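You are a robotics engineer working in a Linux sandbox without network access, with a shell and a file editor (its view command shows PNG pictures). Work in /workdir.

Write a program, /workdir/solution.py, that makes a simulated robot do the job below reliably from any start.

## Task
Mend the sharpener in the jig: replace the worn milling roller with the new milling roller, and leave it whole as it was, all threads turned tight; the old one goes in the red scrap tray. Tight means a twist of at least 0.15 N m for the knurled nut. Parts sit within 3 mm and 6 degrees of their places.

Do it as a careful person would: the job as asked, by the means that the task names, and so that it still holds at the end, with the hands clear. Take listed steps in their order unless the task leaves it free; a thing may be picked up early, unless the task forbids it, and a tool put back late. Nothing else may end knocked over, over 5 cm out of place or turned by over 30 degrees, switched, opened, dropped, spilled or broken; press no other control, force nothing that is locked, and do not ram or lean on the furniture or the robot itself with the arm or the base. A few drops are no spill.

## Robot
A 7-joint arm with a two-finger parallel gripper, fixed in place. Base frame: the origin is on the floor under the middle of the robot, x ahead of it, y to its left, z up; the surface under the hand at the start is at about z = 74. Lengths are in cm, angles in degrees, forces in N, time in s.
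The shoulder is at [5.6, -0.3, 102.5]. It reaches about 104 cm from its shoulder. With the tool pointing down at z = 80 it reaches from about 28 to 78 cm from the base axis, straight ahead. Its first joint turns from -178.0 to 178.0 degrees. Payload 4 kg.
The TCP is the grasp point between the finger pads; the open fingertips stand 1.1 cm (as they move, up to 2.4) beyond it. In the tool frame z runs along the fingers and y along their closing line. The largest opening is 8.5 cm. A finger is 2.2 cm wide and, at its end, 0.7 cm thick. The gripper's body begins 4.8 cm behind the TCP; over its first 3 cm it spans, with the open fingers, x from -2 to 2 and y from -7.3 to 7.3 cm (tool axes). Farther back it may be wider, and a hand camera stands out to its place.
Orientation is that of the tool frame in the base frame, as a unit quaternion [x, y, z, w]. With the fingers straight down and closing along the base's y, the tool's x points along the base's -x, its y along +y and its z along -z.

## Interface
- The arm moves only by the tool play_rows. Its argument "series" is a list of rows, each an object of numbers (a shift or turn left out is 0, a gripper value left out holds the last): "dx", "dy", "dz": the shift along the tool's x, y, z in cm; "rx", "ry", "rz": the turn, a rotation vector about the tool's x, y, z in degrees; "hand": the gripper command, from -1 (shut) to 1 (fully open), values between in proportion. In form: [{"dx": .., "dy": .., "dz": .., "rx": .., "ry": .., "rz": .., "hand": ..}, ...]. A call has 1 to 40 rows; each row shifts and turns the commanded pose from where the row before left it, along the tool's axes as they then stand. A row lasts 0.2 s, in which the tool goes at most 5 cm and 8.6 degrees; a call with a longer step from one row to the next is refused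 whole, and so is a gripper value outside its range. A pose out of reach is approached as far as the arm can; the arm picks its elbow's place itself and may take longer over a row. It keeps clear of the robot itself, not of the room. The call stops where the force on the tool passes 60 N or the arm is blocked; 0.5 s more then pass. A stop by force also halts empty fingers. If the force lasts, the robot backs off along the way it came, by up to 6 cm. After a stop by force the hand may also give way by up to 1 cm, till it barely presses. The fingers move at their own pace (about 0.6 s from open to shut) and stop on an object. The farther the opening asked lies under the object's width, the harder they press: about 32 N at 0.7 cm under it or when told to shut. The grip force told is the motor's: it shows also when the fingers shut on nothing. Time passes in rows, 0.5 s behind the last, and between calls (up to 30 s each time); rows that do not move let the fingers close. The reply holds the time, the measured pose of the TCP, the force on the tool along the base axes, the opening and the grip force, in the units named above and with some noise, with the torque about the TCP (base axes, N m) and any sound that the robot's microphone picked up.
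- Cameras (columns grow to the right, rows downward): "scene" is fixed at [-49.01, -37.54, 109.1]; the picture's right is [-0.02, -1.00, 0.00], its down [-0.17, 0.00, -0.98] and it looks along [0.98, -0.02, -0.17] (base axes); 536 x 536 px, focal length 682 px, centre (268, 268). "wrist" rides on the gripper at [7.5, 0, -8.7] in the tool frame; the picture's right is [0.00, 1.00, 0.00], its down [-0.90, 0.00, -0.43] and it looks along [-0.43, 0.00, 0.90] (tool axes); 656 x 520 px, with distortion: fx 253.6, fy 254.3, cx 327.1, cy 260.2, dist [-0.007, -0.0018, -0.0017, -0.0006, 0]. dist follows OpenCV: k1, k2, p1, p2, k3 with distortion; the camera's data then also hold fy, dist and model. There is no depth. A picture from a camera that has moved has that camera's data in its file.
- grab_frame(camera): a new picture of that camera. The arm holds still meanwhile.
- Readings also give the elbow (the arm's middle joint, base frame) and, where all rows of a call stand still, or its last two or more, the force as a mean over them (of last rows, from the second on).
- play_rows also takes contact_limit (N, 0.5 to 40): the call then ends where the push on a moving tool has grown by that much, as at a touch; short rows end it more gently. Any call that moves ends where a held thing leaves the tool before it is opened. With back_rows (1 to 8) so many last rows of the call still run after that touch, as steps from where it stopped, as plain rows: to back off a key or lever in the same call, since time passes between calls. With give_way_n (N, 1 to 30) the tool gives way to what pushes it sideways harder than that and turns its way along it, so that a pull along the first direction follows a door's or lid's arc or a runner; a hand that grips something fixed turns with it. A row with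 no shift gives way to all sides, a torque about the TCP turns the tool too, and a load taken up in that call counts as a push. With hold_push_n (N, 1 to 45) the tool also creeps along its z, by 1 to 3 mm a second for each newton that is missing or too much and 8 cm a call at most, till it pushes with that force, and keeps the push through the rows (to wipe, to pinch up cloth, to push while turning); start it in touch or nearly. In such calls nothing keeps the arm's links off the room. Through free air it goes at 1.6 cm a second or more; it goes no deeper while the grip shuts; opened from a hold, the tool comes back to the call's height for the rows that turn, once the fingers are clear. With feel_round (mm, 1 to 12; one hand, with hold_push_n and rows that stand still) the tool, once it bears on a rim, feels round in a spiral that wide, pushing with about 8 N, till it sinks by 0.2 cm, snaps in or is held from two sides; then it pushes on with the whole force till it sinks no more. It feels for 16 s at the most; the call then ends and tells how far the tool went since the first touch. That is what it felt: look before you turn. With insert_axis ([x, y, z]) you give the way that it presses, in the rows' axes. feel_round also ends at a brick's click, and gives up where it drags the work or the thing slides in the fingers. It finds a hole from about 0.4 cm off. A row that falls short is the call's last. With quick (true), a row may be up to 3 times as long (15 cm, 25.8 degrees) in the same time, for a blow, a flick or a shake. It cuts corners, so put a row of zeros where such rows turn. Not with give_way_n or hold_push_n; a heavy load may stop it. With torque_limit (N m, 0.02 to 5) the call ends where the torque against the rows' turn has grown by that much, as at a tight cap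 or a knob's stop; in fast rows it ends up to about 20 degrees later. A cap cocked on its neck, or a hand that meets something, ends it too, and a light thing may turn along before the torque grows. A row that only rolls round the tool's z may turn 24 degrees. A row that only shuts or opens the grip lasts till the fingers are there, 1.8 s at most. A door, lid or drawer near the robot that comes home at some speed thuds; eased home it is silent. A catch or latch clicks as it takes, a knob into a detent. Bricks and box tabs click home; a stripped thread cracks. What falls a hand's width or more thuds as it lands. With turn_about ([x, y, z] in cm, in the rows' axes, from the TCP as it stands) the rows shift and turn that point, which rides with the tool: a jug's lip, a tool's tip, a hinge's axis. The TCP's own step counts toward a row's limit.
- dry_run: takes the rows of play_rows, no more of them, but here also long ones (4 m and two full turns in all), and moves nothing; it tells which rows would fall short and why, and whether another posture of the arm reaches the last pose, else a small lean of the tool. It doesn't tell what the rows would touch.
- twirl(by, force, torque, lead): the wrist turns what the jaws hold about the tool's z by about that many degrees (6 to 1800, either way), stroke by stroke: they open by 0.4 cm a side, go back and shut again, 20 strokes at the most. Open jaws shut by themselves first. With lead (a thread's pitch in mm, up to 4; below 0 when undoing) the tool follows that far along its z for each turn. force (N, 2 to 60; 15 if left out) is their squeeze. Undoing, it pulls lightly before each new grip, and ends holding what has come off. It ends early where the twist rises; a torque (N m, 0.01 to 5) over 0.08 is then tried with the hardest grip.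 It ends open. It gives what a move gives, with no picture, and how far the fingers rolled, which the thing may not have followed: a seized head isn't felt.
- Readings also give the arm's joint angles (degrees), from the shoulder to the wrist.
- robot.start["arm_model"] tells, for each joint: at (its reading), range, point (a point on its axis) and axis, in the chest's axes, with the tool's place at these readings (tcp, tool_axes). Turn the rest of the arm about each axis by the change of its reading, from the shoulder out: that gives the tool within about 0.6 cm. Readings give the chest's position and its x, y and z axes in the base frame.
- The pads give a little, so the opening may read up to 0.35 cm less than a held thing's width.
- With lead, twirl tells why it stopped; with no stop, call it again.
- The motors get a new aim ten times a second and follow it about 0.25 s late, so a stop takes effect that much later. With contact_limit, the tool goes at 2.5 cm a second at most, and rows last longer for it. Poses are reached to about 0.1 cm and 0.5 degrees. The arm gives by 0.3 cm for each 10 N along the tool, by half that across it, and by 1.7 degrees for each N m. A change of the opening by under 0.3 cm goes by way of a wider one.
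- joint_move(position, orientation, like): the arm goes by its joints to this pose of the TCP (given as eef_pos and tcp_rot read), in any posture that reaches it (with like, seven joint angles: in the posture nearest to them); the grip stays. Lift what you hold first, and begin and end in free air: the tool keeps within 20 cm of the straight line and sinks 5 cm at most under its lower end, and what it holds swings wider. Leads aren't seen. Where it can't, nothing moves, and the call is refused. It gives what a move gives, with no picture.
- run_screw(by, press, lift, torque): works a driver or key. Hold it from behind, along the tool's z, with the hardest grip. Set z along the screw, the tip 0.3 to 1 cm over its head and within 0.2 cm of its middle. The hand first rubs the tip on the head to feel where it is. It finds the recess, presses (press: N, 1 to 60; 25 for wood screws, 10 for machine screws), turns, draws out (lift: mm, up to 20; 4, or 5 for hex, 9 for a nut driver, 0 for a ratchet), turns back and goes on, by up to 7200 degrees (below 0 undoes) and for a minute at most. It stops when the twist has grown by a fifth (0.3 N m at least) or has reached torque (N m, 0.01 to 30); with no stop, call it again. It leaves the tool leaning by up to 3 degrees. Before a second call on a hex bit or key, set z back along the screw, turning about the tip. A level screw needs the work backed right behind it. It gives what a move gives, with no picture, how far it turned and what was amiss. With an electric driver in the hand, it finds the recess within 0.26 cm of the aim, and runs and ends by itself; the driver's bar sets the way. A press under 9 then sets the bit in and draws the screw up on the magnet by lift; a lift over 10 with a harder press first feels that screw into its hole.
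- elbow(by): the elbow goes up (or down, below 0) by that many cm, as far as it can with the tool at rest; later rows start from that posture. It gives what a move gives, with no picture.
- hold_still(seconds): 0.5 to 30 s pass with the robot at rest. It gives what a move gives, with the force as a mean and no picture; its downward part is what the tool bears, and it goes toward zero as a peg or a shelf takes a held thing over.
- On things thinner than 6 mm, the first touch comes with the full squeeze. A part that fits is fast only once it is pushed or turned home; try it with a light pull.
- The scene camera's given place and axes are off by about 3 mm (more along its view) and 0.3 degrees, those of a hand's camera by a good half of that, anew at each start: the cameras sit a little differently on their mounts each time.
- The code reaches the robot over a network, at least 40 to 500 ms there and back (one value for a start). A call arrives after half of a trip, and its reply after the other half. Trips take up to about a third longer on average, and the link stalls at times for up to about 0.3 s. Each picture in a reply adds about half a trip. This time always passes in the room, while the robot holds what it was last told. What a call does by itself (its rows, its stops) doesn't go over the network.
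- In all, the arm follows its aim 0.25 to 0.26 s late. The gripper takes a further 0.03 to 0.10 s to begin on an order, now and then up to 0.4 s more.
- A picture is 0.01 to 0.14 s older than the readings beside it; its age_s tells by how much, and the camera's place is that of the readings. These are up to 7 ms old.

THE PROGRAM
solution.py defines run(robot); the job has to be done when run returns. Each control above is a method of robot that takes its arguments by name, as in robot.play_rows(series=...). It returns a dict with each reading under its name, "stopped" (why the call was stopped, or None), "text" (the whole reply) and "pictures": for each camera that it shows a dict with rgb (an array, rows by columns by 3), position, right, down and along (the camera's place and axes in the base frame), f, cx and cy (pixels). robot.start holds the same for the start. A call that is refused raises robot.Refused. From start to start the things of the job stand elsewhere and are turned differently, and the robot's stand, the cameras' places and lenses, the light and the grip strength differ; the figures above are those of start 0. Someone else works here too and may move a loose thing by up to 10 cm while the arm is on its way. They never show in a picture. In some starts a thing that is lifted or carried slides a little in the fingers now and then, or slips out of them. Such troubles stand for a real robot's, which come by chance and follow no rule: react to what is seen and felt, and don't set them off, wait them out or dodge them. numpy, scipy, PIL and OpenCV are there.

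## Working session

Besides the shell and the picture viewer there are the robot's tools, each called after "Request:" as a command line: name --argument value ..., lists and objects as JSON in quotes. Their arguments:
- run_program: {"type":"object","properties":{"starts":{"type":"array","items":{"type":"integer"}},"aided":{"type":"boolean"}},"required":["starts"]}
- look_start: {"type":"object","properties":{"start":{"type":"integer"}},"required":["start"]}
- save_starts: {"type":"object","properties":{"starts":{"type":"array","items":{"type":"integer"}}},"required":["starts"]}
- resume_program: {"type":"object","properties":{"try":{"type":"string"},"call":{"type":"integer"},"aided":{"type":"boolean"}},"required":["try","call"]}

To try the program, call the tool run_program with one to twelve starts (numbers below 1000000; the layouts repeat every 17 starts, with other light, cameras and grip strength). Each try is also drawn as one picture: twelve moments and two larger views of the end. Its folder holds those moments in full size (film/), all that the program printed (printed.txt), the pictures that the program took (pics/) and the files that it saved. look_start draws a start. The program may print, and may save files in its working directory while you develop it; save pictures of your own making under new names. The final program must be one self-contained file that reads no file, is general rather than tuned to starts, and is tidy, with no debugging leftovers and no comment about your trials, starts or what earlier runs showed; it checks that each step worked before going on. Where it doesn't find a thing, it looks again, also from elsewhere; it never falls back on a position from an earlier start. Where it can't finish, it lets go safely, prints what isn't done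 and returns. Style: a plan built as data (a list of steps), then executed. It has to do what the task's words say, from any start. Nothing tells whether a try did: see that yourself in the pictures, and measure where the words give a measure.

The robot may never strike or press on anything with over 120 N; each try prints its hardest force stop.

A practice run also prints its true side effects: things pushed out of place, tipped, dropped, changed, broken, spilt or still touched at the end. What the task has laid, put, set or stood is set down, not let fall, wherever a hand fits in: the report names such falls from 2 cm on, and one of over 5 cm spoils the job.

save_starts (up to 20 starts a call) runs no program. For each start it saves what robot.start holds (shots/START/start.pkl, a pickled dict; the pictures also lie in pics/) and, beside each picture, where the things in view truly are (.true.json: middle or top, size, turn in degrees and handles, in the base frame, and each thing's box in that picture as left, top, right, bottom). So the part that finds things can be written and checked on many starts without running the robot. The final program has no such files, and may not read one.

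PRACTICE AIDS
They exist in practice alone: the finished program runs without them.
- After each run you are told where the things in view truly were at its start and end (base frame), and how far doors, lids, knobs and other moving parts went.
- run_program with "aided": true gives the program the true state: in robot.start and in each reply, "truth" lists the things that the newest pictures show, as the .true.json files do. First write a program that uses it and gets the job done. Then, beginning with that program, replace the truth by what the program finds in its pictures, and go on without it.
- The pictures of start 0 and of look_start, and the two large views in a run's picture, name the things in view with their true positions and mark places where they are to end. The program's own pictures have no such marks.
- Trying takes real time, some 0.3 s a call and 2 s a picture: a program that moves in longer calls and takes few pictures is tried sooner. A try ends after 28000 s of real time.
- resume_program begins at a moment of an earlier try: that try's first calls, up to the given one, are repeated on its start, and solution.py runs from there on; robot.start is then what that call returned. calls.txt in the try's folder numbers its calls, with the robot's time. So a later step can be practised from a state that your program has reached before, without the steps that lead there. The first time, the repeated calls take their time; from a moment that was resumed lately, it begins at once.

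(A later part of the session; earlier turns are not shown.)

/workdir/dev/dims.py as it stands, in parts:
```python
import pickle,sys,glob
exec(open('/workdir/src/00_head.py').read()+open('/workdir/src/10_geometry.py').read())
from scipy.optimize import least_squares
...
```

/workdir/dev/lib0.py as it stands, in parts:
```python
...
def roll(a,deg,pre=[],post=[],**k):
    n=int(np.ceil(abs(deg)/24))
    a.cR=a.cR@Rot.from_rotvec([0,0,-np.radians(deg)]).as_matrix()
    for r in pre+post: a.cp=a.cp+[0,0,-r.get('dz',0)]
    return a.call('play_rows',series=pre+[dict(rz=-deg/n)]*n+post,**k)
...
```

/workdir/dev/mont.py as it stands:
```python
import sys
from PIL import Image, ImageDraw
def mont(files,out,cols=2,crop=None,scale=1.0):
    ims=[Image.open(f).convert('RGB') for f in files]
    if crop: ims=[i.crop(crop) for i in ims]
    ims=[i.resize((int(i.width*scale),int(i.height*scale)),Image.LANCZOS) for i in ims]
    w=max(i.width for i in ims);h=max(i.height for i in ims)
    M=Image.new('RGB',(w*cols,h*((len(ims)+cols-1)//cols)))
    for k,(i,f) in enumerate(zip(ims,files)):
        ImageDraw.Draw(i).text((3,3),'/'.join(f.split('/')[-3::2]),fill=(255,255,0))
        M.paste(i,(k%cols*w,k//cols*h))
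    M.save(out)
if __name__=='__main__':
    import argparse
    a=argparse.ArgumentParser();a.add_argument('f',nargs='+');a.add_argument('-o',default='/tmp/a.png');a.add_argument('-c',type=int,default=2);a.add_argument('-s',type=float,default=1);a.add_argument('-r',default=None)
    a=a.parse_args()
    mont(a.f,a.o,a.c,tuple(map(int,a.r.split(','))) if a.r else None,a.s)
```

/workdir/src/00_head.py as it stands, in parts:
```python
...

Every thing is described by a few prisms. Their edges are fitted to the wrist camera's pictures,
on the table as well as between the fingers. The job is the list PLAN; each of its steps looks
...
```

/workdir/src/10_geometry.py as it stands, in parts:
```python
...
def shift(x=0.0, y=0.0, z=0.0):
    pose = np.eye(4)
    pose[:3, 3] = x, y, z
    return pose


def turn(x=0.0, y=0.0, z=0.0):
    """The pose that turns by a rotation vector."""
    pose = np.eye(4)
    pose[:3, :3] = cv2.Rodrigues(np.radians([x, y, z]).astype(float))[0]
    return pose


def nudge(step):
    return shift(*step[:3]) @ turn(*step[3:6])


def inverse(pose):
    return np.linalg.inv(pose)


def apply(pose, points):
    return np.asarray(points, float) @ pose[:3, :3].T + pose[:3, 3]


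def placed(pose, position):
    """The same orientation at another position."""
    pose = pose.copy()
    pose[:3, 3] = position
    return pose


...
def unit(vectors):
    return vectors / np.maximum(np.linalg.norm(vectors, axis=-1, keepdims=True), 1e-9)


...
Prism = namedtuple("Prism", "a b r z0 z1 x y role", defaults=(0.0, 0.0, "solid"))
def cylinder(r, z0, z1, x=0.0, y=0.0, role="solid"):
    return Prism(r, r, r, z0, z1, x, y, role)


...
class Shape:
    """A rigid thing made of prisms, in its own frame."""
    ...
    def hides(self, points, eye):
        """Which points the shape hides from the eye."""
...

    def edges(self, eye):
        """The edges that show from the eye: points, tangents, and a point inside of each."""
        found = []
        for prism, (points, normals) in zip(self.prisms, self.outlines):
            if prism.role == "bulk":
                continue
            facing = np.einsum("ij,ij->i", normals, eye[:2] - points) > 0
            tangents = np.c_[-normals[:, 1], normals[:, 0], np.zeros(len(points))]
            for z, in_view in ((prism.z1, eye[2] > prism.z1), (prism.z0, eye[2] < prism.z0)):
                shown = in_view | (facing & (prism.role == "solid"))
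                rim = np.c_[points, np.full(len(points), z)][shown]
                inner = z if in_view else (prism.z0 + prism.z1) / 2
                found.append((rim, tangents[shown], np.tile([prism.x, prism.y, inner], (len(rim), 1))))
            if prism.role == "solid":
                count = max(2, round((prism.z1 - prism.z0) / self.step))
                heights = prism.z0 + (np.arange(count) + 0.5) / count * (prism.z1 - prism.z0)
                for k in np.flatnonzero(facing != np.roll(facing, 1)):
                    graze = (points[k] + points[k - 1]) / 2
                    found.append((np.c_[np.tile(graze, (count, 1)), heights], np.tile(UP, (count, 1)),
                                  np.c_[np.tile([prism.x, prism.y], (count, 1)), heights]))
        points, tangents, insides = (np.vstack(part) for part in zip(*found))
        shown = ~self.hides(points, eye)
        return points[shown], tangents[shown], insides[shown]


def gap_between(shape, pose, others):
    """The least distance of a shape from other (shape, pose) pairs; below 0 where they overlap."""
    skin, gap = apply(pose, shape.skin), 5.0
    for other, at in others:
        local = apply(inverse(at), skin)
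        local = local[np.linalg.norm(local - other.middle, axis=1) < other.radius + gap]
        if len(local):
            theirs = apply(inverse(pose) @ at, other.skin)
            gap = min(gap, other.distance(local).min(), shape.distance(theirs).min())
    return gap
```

```bash
cd /workdir; python3 - <<'E'
import pickle,json,glob,numpy as np
np.set_printoptions(suppress=True,precision=1,linewidth=200)
U=np.array([-1,-1,0])/2**.5; F=np.array([-1,1,0])/2**.5
for i in range(12):
    S=pickle.load(open(f'runs/006_start{i}/shots.pkl','rb'))
    T={t['name']:t for s in S for t in s['truth']}
    c=np.array(T['sharpener top']['centre']); l=T.get('leaflet')
    print(i,(np.array([(np.array(l['centre'])-c)@U,(np.array(l['centre'])-c)@F]),l['size'],l['yaw'],l.get('tilt'),l.get('foot_top_z')) if l else None, T['scrap tray']['size'])
print(T.keys())
E
python3 dev/mont.py runs/007_start0/film/01_16s.png runs/007_start0/film/03_57s.png runs/007_start0/film/06_112s.png runs/007_start0/film/08_159s.png -c 4 -r 130,60,370,420 -s 1.6 -o /tmp/a.png
python3 dev/mont.py runs/006_start{0,1,2,3,4,5,6,7,8,9,10,11}/v002_survey.png -c 4 -s 0.7 -o /tmp/b.png
```

```text
0 (array([  4.5, -37.8]), [42.0, 19.3, 26.5], -141.0, 0, [74.0, 100.5]) [13.0, 10.0, 2.8]
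1 (array([-10.5, -31. ]), [42.0, 19.3, 26.5], -147.0, 0, [74.0, 100.5]) [13.0, 10.0, 2.8]
2 (array([  2.8, -32.9]), [42.0, 19.3, 26.5], -132.0, 0, [74.0, 100.5]) [13.0, 10.0, 2.8]
3 (array([-11.9, -21.5]), [42.0, 19.3, 26.5], -135.0, 0, [74.0, 100.5]) [13.0, 10.0, 2.8]
4 (array([-11.9, -19.1]), [42.0, 19.3, 26.5], -131.0, 0, [74.0, 100.5]) [13.0, 10.0, 2.8]
5 (array([ -7. , -31.5]), [42.0, 19.3, 26.5], -122.0, 0, [74.0, 100.5]) [13.0, 10.0, 2.8]
6 (array([  5.9, -34.1]), [42.0, 19.3, 26.5], -141.0, 0, [74.0, 100.5]) [13.0, 10.0, 2.8]
7 (array([  6.3, -29.6]), [42.0, 19.3, 26.5], -142.0, 0, [74.0, 100.5]) [13.0, 10.0, 2.8]
8 (array([  4.2, -30.3]), [42.0, 19.3, 26.5], -119.0, 0, [74.0, 100.5]) [13.0, 10.0, 2.8]
9 (array([  2.8, -29.2]), [42.0, 19.3, 26.5], -144.0, 0, [74.0, 100.5]) [13.0, 10.0, 2.8]
10 (array([  7.2, -30.3]), [42.0, 19.3, 26.5], -133.0, 0, [74.0, 100.5]) [13.0, 10.0, 2.8]
11 (array([ -9.8, -26.7]), [42.0, 19.3, 26.5], -143.0, 0, [74.0, 100.5]) [13.0, 10.0, 2.8]
dict_keys(['new milling roller', 'ring gear', 'sharpener top', 'knurled nut', 'worn milling roller', 'red scrap tray', 'sharpener body', 'roller holder', 'scrap tray', 'leaflet'])
```

View /tmp/a.png

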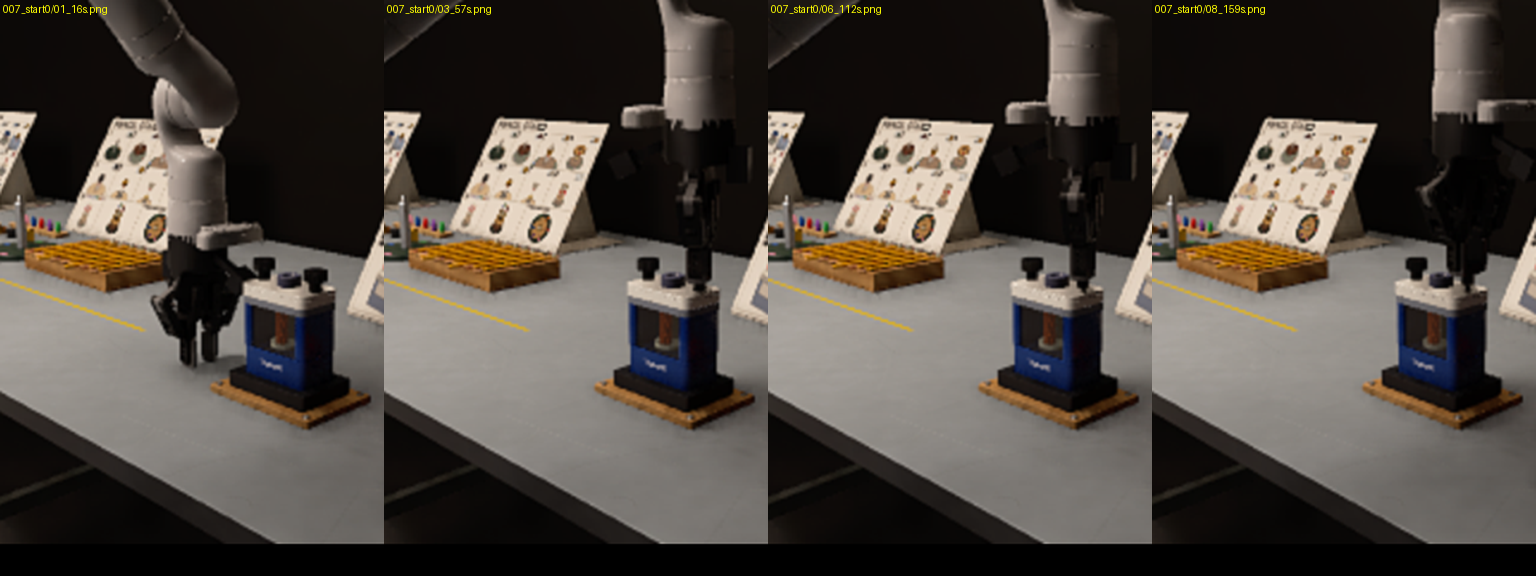

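View /tmp/b.png

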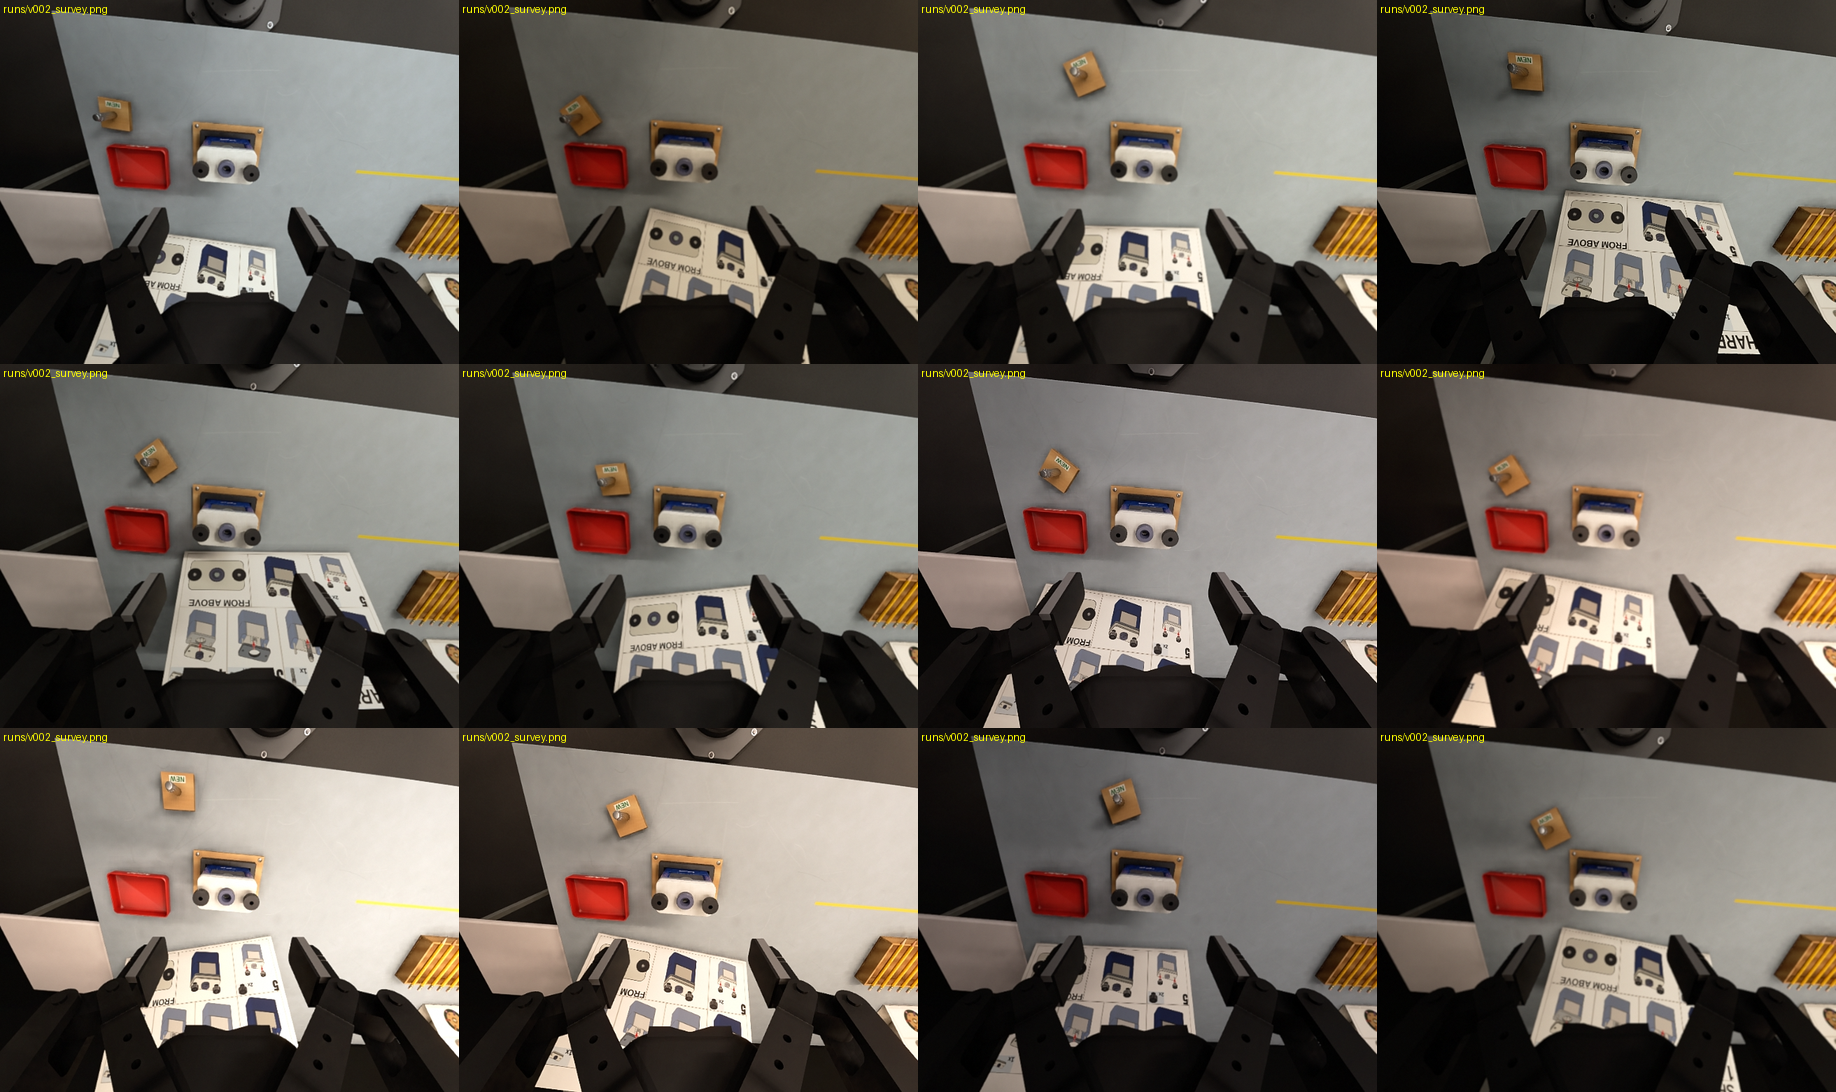

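```bash
cd /workdir; python3 - <<'E'
s=open('src/10_geometry.py').read()
a=s.index('    def edges(self, eye):'); b=s.index('def gap_between')
s=s[:a]+'''    def edges(self, eye):
        """Points on the edges that show from the eye, and the tangents there."""
        found = []
        for prism, (points, normals) in zip(self.prisms, self.outlines):
            if prism.role == "bulk":
                continue
            facing = np.einsum("ij,ij->i", normals, eye[:2] - points) > 0
            tangents = np.c_[-normals[:, 1], normals[:, 0], np.zeros(len(points))]
            for z, in_view in ((prism.z1, eye[2] > prism.z1), (prism.z0, eye[2] < prism.z0)):
                shown = in_view | (facing & (prism.role == "solid"))
                found.append((np.c_[points, np.full(len(points), z)][shown], tangents[shown]))
            if prism.role == "solid":
                count = max(2, round((prism.z1 - prism.z0) / self.step))
                heights = prism.z0 + (np.arange(count) + 0.5) / count * (prism.z1 - prism.z0)
                for k in np.flatnonzero(facing != np.roll(facing, 1)):
                    graze = np.tile((points[k] + points[k - 1]) / 2, (count, 1))
                    found.append((np.c_[graze, heights], np.tile(UP, (count, 1))))
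        points, tangents = (np.vstack(part) for part in zip(*found))
        shown = ~self.hides(points, eye)
        return points[shown], tangents[shown]


'''+s[b:]
open('src/10_geometry.py','w').write(s)
E
cat > src/20_things.py <<'E'


# ---------------------------------------------------------------------------------------------
# The things of the job, and the hand
# ---------------------------------------------------------------------------------------------

STUD_X, STUD_TOP = 4.0, 14.2
PIN_Y, PIN_TOP = 1.1, 10.8
STUD_HOLES = [(-STUD_X, 0.0), (STUD_X, 0.0)]

JIG = Shape(Prism(7.8, 5.2, 0, 0, 0.8), Prism(6.0, 3.9, 0.3, 0.8, 2.8), step=0.4)
BODY = Shape(Prism(4.8, 2.7, 0.8, 0.9, 6.0, role="bulk"), cylinder(1.9, 6.0, 6.7),
             *[Prism(0.8, 2.7, 0.8, 2.8, 10.9, x) for x, _ in STUD_HOLES],
             *[cylinder(0.28, 10.9, STUD_TOP, x) for x, _ in STUD_HOLES],
             *[Prism(3.2, 0.1, 0, 10.7, 10.9, 0, y, "bulk") for y in (-2.5, 2.5)])
RING = Shape(Prism(4.9, 2.9, 0.8, 0, 0.8), cylinder(1.9, 0, 0.8, role="hole"),
             *[cylinder(0.33, 0, 0.8, x, role="hole") for x, _ in STUD_HOLES])
TOP = Shape(Prism(4.9, 2.9, 0.8, 0, 1.4), cylinder(1.38, 1.4, 2.6), cylinder(0.78, 0, 2.6, role="hole"),
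            *[cylinder(0.33, 0, 1.4, x, role="hole") for x, _ in STUD_HOLES])
NUT = Shape(cylinder(0.68, 0, 1.25), cylinder(1.28, 1.25, 2.4), cylinder(0.32, 0, 2.4, role="hole"), step=0.2)
ROLLER = Shape(cylinder(0.7, 0, 5.2), cylinder(0.55, 5.2, 5.8), step=0.2)
HOLDER = Shape(Prism(3.0, 3.0, 0, 0, 1.4), cylinder(0.17, 1.4, 3.2, role="bulk"))
TRAY = Shape(Prism(6.5, 5.0, 1.0, 2.7, 2.8, role="hole"), Prism(6.0, 4.5, 1.0, 0, 0.4, role="bulk"),
             *[Prism(0.2, 4.3, 0, 0, 2.7, x, 0, "bulk") for x in (-6.1, 6.1)],
             *[Prism(5.8, 0.2, 0, 0, 2.7, 0, y, "bulk") for y in (-4.6, 4.6)], step=0.4)

FULL_OPENING = 8.5
WRIST = Shape(cylinder(4.3, -31, -7.3), Prism(1.5, 2.0, 0, -10.8, -6.6, -3.9),
              Prism(1.9, 1.7, 0, -10.5, -6.8, 7.5), Prism(2.4, 5.0, 0, -14.6, -11.5, 5.5), step=1.0)


def fingertip(opening):
    """How far the fingertips stand beyond the TCP; they swing forward as they close."""
    return np.sqrt(5.71 ** 2 - (opening / 2 - 0.54) ** 2) - 3.24


def fingers(opening):
    """Pads, links and palm in the tool frame."""
    tip, half = fingertip(opening), opening / 2
    return Shape(Prism(2.0, 5.5 + 0.22 * opening, 0, -8.0, -4.8),
                 *[Prism(1.1, 0.37, 0, tip - 3.8, tip, 0, side * (half + 0.37)) for side in (-1, 1)],
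                 *[Prism(1.5, 0.7, 0, tip - 5.0, tip - 3.0, 0, side * (half + 1.2)) for side in (-1, 1)],
                 *[Prism(2.0, 2.1, 0, -4.8, tip - 4.0, 0, side * (0.7 * half + 2.3)) for side in (-1, 1)], step=0.5)
E
cat > src/30_vision.py <<'E'


# ---------------------------------------------------------------------------------------------
# Seeing
# ---------------------------------------------------------------------------------------------

FAINTEST_EDGE = 0.015
DIRECTIONS = 8
MOUNT_SPREAD = (0.2, 0.2, 0.3, 0.25, 0.25, 0.25)

# Placed shapes that move as one, the frame that they move in, and how far they may be off in it.
Group = namedtuple("Group", "members frame spread")


def camera_pose(picture):
    left, _, right = np.linalg.svd(np.array([picture["right"], picture["down"], picture["along"]]).T)
    pose = shift(*picture["position"])
    pose[:3, :3] = left @ right
    return pose


def sample(image, pixels):
    pixels = pixels.astype(np.float32)
    return cv2.remap(image, pixels[..., 0], pixels[..., 1], cv2.INTER_LINEAR, borderMode=cv2.BORDER_REPLICATE)


def edge_strength(dx, dy, nx, ny):
    """How much more the colour changes across a line with this normal than along it."""
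    return np.sqrt(np.mean((dx * nx + dy * ny) ** 2, -1)) - np.sqrt(np.mean((dx * ny - dy * nx) ** 2, -1))


class View:
    """A picture of the wrist camera, with the places of camera and fingers."""

    def __init__(self, picture, mount, correction, opening):
        self.picture = picture
        self.tool = camera_pose(picture) @ inverse(mount)
        self.camera = camera_pose(picture) @ correction
        self.fingers = fingers(opening)
        self.colour = cv2.GaussianBlur(picture["rgb"].astype(np.float32), (0, 0), 0.7)
        level = cv2.GaussianBlur(self.colour.mean(2), (0, 0), 3)[..., None] + 30
        self.dx = cv2.Sobel(self.colour, -1, 1, 0, scale=1 / 8) / level
        self.dy = cv2.Sobel(self.colour, -1, 0, 1, scale=1 / 8) / level
        self.size = np.array(self.colour.shape[1::-1])

    def project(self, points):
        local = apply(inverse(self.camera), points)
        depth = np.maximum(local[..., 2], 0.5)
        x, y = np.clip(local[..., 0] / depth, -3, 3), np.clip(local[..., 1] / depth, -3, 3)
        lens, square = self.picture, x * x + y * y
        k1, k2, p1, p2, _ = lens.get("dist", np.zeros(5))
        gain = 1 + square * (k1 + k2 * square) + 2 * p1 * y + 2 * p2 * x
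        return np.stack([lens["f"] * (x * gain + p2 * square) + lens["cx"],
                         lens.get("fy", lens["f"]) * (y * gain + p1 * square) + lens["cy"]], -1)

    def scale_at(self, point):
        """Pixels for each cm."""
        return self.picture["f"] / np.linalg.norm(point - self.camera[:3, 3])

    def shows(self, points, others):
        """Which points lie in the picture, hidden neither by the fingers nor by the others."""
        pixels = self.project(points)
        shown = np.all((pixels > 4) & (pixels < self.size - 5), axis=1)
        for shape, pose in [(self.fingers, self.tool), *others]:
            back = inverse(pose)
            shown[shown] = ~shape.hides(apply(back, points[shown]), apply(back, self.camera[:3, 3]))
        return shown

    def edges(self, shape, pose, others):
        """The points on the edges of a placed shape that show, and their normals in the picture."""
        points, tangents = shape.edges(apply(inverse(pose), self.camera[:3, 3]))
        points, tangents = apply(pose, points), tangents @ pose[:3, :3].T
        along = self.project(points + 0.05 * tangents) - self.project(points)
        shown = self.shows(points, others) & (np.linalg.norm(along, axis=1) > 0.04)
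        return points[shown], unit(along[shown, ::-1] * [1, -1])

    def match(self, points, normals, reach):
        """How many pixels along its normal the picture's edge lies from each point; nan for none."""
        if not len(points):
            return np.zeros(0)
        steps = np.arange(-reach - 0.5, reach + 0.6, 0.5)
        pixels = self.project(points)[:, None] + steps[:, None] * normals[:, None]
        nx, ny = normals.T[:, :, None, None]
        dx, dy = sample(self.dx, pixels), sample(self.dy, pixels)
        slope = np.sqrt(np.mean((dx * nx + dy * ny) ** 2, -1))
        before, here, after = slope[:, :-2], slope[:, 1:-1], slope[:, 2:]
        strength = edge_strength(dx, dy, nx, ny)[:, 1:-1]
        peaks = (here >= before) & (here > after) & (strength > FAINTEST_EDGE)
        merit = peaks * np.sqrt(np.abs(strength)) / (1 + (steps[1:-1] / reach) ** 2)
        best = np.arange(len(points)), merit.argmax(1)
        bend = np.minimum(before[best] - 2 * here[best] + after[best], -1e-9)
        offsets = steps[1:-1][best[1]] + 0.25 * (before[best] - after[best]) / bend
        return np.where(peaks[best], offsets, np.nan)

    def levers(self, frame, points, normals):
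        """Pixels that the points move along their normals for each of a frame's six small motions."""
        here = self.project(points)
        pull = np.stack([np.sum((self.project(points + 0.01 * axis) - here) * normals, 1) / 0.01
                         for axis in frame[:3, :3].T], 1)
        return np.c_[pull, np.radians(np.cross(apply(inverse(frame), points), pull))]


def without(items, index):
    return items[:index] + items[index + 1:]


def fit(views, groups, others, reaches=(6, 4, 2.5, 1.5), mount_spread=(1e-4,) * 6):
    """Move groups, and the camera on its mount, till the edges lie on those of the pictures.

    Returns each group's motion and the camera's; the views keep the latter.
    """
    spread = np.concatenate([group.spread for group in groups] + [mount_spread])
    state = np.zeros(len(spread))
    cameras = [view.camera for view in views]
    motions = [np.eye(4)] * len(groups)
    owners = [k for k, group in enumerate(groups) for _ in group.members]
    for reach in reaches:
        members = [(shape, motion @ pose) for group, motion in zip(groups, motions) for shape, pose in group.members]
        levers, offsets = [], []
        for view, (index, k) in product(views, enumerate(owners)):
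            points, normals = view.edges(*members[index], without(members, index) + others)
            found = view.match(points, normals, reach)
            points, normals = points[np.isfinite(found)], normals[np.isfinite(found)]
            lever = np.zeros((len(points), len(state)))
            lever[:, 6 * k:6 * k + 6] = view.levers(groups[k].frame @ shift(*state[6 * k:6 * k + 3]), points, normals)
            lever[:, -6:] = -view.levers(view.camera, points, normals)
            levers.append(lever)
            offsets.append(found[np.isfinite(found)])
        levers, offsets = np.vstack(levers), np.concatenate(offsets)
        step = np.zeros(len(state))
        for width in np.geomspace(reach, max(reach / 4, 0.4), 8):
            weighted = levers.T / (1 + ((offsets - levers @ step) / width) ** 2)
            step = np.linalg.solve(weighted @ levers + np.diag(spread ** -2.0), weighted @ offsets - state / spread ** 2)
        state += step
        motions = [group.frame @ nudge(state[6 * k:]) @ inverse(group.frame) for k, group in enumerate(groups)]
        for view, camera in zip(views, cameras):
            view.camera = camera @ nudge(state[-6:])
    return motions, nudge(state[-6:])


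def support(views, shape, pose, others):
    """The share of a placed shape's visible edges that the pictures bear out."""
    found = np.concatenate([view.match(*view.edges(shape, pose, others), 1.5) for view in views])
    found = np.nan_to_num(found, nan=9.0)
    return np.sum(1 / (1 + found ** 4)) / max(len(found), 20 * len(views))


def tone(views, shape, pose, others):
    """The colour at a placed shape: its warmth (red over blue), and its lightness beside the table's."""
    colours = []
    for view in views:
        points = apply(pose, shape.middle + 0.85 * (shape.skin - shape.middle))
        points = points[view.shows(points, others)]
        if len(points):
            colours.append(sample(view.colour, view.project(points)[None])[0] / np.percentile(view.colour, 80))
    if not colours:
        return np.nan, np.nan
    red, green, blue = np.vstack(colours).T
    return np.median((red - blue) / (red + blue + 0.05)), np.median(green)
E
cat > dev/core.py <<'E'
import glob,pickle,sys,time
exec(compile(''.join(open(f).read() for f in sorted(glob.glob('/workdir/src/[0-9]*.py'))),'core','exec'))
np.set_printoptions(suppress=True,precision=2,linewidth=200)
def tool_of(p,R):
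    T=np.eye(4); T[:3,:3]=R; T[:3,3]=p; return T
def start_mount(n):
    s=pickle.load(open(f'/workdir/shots/{n}/start.pkl','rb'))
    return inverse(tool_of(s['eef_pos'],Rotation.from_quat(s['tcp_rot']).as_matrix()))@camera_pose(s['pictures']['wrist'])
def draw(view,items,others=(),centre=None,half=110,s=3,text='',hand=False):
    c=np.array([328,290]) if centre is None else view.project(np.array(centre)[None])[0].astype(int)
    c=np.clip(c,half,view.size-half); l,t=c-half
    im=cv2.resize(view.picture['rgb'][t:t+2*half,l:l+2*half,::-1],None,fx=s,fy=s,interpolation=cv2.INTER_CUBIC)
    im=(255*(im/255.)**0.7).astype(np.uint8)
    def dot(u,col):
        u=(u-[l,t]+0.5)*s-0.5; cv2.circle(im,(int(u[0]*16),int(u[1]*16)),14,col,-1,cv2.LINE_AA,4)
    items=list(items)
    for i,(sh,P) in enumerate(items):
        p,n=view.edges(sh,P,without(items,i)+list(others)); o=view.match(p,n,1.5)
        for u,k in zip(view.project(p),o): dot(u,(0,255,0) if abs(k)<1 else (0,0,255))
    if hand:
        p,_=view.fingers.edges(apply(inverse(view.tool),view.camera[:3,3]))
        for u in view.project(apply(view.tool,p)): dot(u,(255,255,0))
    cv2.putText(im,text,(4,14),0,0.5,(0,255,255),1,cv2.LINE_AA)
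    return im
def sheet(ims,cols,out='/tmp/a.png'):
    ims=list(ims)+[np.zeros_like(ims[0])]*(-len(ims)%cols)
    cv2.imwrite(out,np.vstack([np.hstack(ims[i:i+cols]) for i in range(0,len(ims),cols)]))
E
cat > dev/t1.py <<'E'
exec(open('/workdir/dev/core.py').read())
S=pickle.load(open('/workdir/runs/005_start0/shots.pkl','rb'))
M=start_mount(0); C=nudge([0.041,0.026,-0.398,-0.053,0.064,0.022]); print(M)
V={}
for s in S:
    if s['cam']=='wrist': V.setdefault(s['tag'],[]).append((View(s['pic'],M,C,s['width']),s))
B=shift(39.586,-38.17,74)@turn(z=-135)
ims=[draw(V[k][0][0],[],hand=True,half=200,s=1.5,centre=None) for k in('empty1.4','empty7.5')]
ims=[cv2.resize(i,(600,600)) for i in ims]
for k in('open225','open135'):
    ims.append(draw(V[k][0][0],[(JIG,B),(BODY,B),(ROLLER,B@shift(0,-1.1,6.7))],centre=apply(B,[0,0,7]),half=100))
v=V['lifted'][1][0]; ims.append(draw(v,[(RING,v.tool@shift(0,0,fingertip(5.8)+.1)@turn(x=180))],half=100))
ims.append(draw(V['v180'][0][0],[(TRAY,B@shift(20,6,0))],centre=apply(B,[20,6,0]),half=100))
sheet(ims,3)
E
python3 dev/t1.py
```

```text
[[-0.   -0.9  -0.43  7.54]
 [ 1.    0.   -0.    0.01]
 [ 0.   -0.43  0.9  -8.78]
 [ 0.    0.    0.    1.  ]]
```

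View /tmp/a.png

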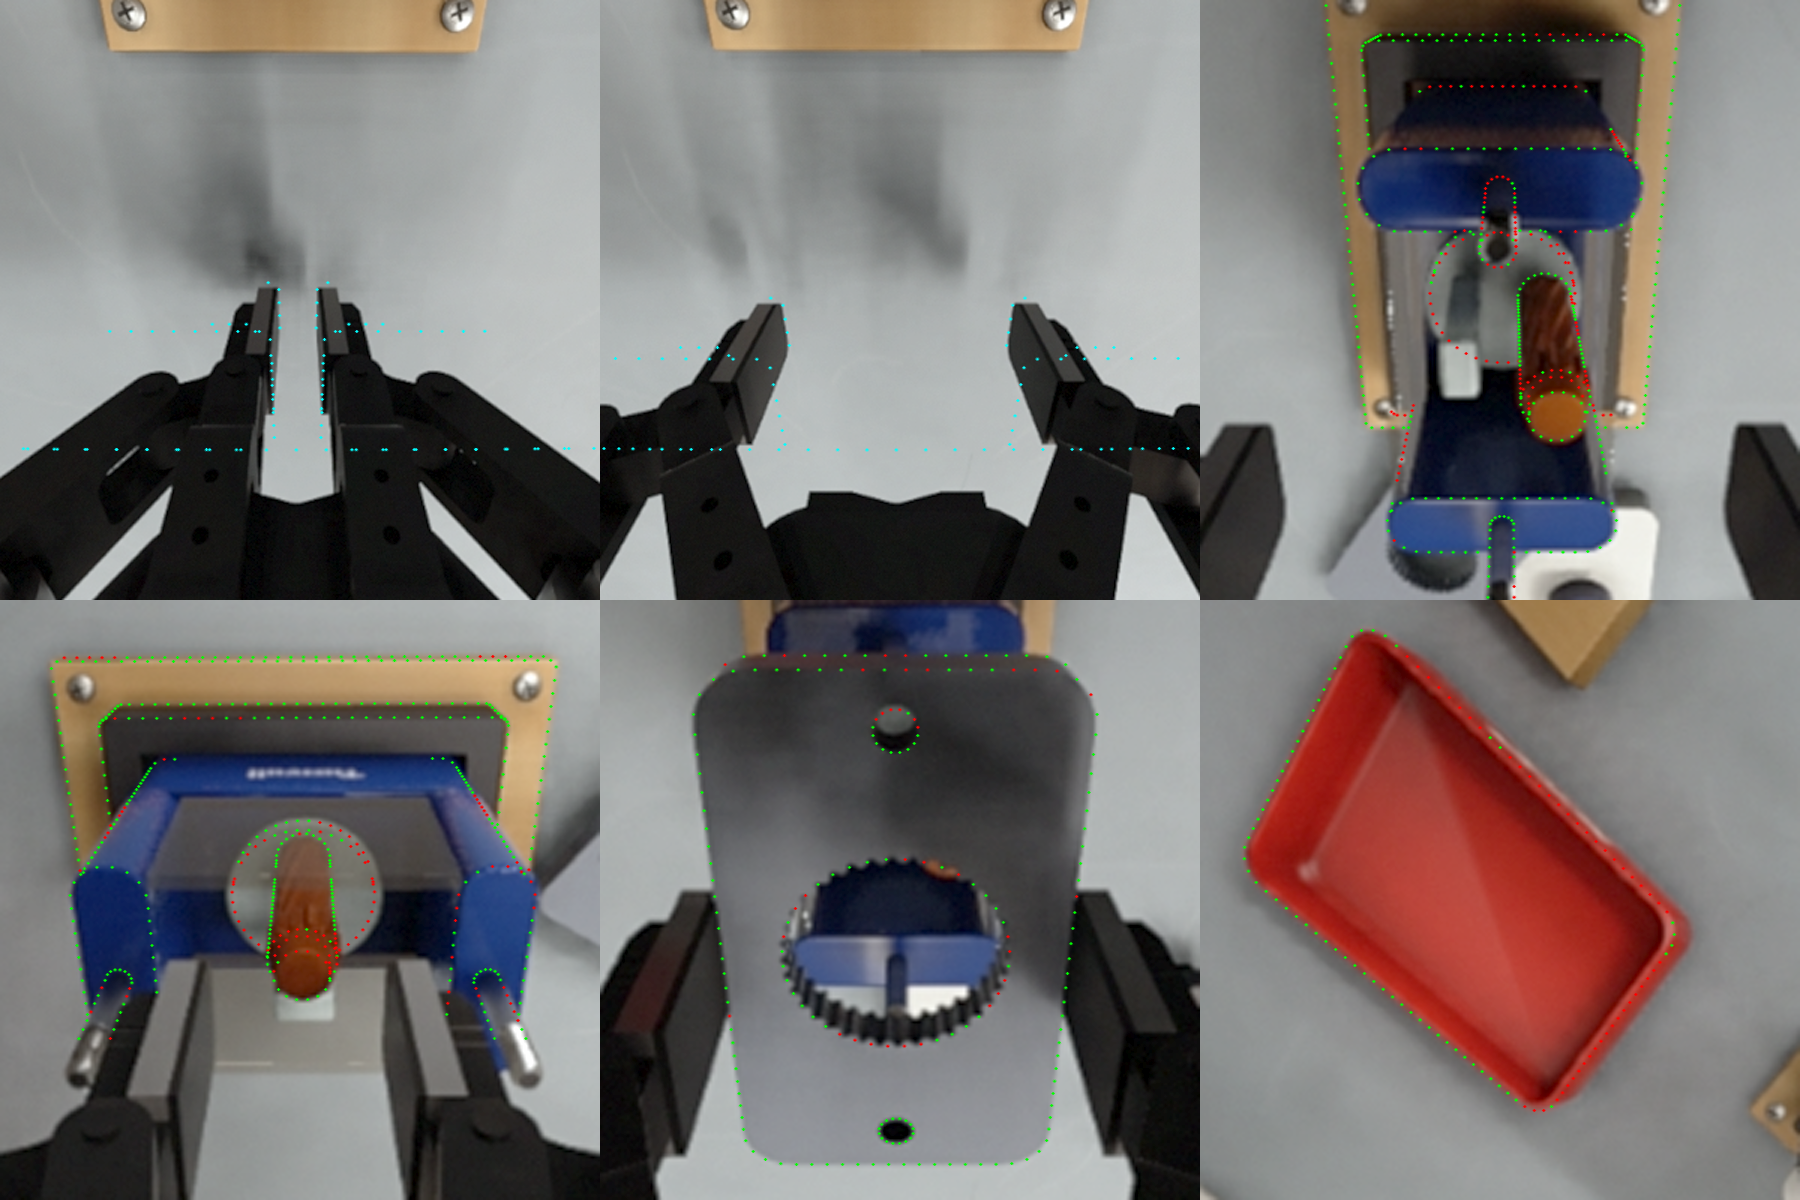

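```bash
cd /workdir; python3 - <<'E'
import pickle,numpy as np
for i in range(17):
    s=pickle.load(open(f'shots/{i}/start.pkl','rb')); print(i,s['tcp_rot'],s['joint angles'][-1],s['width'],s['pictures']['scene']['position'].round(0),s['pictures']['scene']['along'].round(2),s['pictures']['scene']['rgb'].shape,s['pictures']['wrist']['rgb'].shape,round(s['pictures']['wrist']['f']))
E
python3 dev/mont.py $(for i in 1 2 3 4 5 6 7 8 9 10 11 12 13 14 15 16; do ls shots/$i/pics/*scene.png | head -1; done) -c 6 -s 0.55 -o /tmp/a.png
```

```text
0 [0.0, 1.0, 0.0, 0.0] -102.8 8.53 [-49. -38. 109.] [ 0.98 -0.02 -0.17] (536, 536, 3) (520, 656, 3) 254
1 [0.0, 1.0, 0.0, 0.0] -157.3 8.56 [-43. -31. 108.] [ 0.98 -0.11 -0.17] (536, 536, 3) (520, 656, 3) 254
2 [0.0, 1.0, 0.0, 0.0] -95.9 8.54 [ 33.  69. 114.] [ 0.   -0.99 -0.14] (536, 536, 3) (520, 656, 3) 254
3 [0.0, 1.0, 0.0, 0.0] -107.8 8.51 [-58. -43. 126.] [ 0.94 -0.03 -0.35] (536, 536, 3) (520, 656, 3) 254
4 [0.0, 1.0, 0.0, 0.0] -79.7 8.49 [ 42.  73. 133.] [-0.09 -0.95 -0.29] (536, 536, 3) (520, 656, 3) 254
5 [0.0, 1.0, 0.0, 0.0] -131.6 8.52 [ 44.  33. 124.] [-0.08 -0.94 -0.32] (536, 536, 3) (520, 656, 3) 254
6 [0.0, 1.0, 0.0, 0.0] -85.2 8.53 [ 54.  34. 116.] [-0.2  -0.96 -0.2 ] (536, 536, 3) (520, 656, 3) 254
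7 [0.0, 1.0, 0.0, 0.0] -111.2 8.5 [ 56.  27. 107.] [-0.18 -0.98 -0.12] (536, 536, 3) (520, 656, 3) 254
8 [0.0, 1.0, 0.0, 0.001] -73.2 8.52 [ 13.  20. 125.] [ 0.16 -0.93 -0.33] (536, 536, 3) (520, 656, 3) 254
9 [0.0, 1.0, 0.0, 0.0] -80.5 8.51 [-88. -62. 119.] [ 0.98  0.08 -0.2 ] (536, 536, 3) (520, 656, 3) 254
10 [-0.001, 1.0, -0.001, 0.0] -135.6 8.52 [ 46.  69. 119.] [-0.11 -0.98 -0.19] (536, 536, 3) (520, 656, 3) 254
11 [0.0, 1.0, 0.0, 0.0] -123.1 8.52 [-85. -36. 117.] [ 0.98 -0.1  -0.18] (536, 536, 3) (520, 656, 3) 254
12 [0.0, 1.0, 0.0, 0.0] -74.5 8.51 [ 42.  61. 114.] [-0.15 -0.98 -0.13] (536, 536, 3) (520, 656, 3) 254
13 [0.0, 1.0, 0.0, 0.0] -142.4 8.53 [-39. -51. 115.] [ 0.97  0.02 -0.25] (536, 536, 3) (520, 656, 3) 254
14 [0.0, 1.0, 0.0, 0.0] -128.6 8.53 [-68. -21. 146.] [ 0.91 -0.16 -0.39] (536, 536, 3) (520, 656, 3) 254
15 [0.0, 1.0, 0.0, 0.0] -93.2 8.53 [ 34.  50. 137.] [-0.09 -0.93 -0.34] (536, 536, 3) (520, 656, 3) 254
16 [0.0, 1.0, 0.0, 0.0] -149.1 8.52 [ 46.  66. 143.] [-0.14 -0.92 -0.36] (536, 536, 3) (520, 656, 3) 254
```

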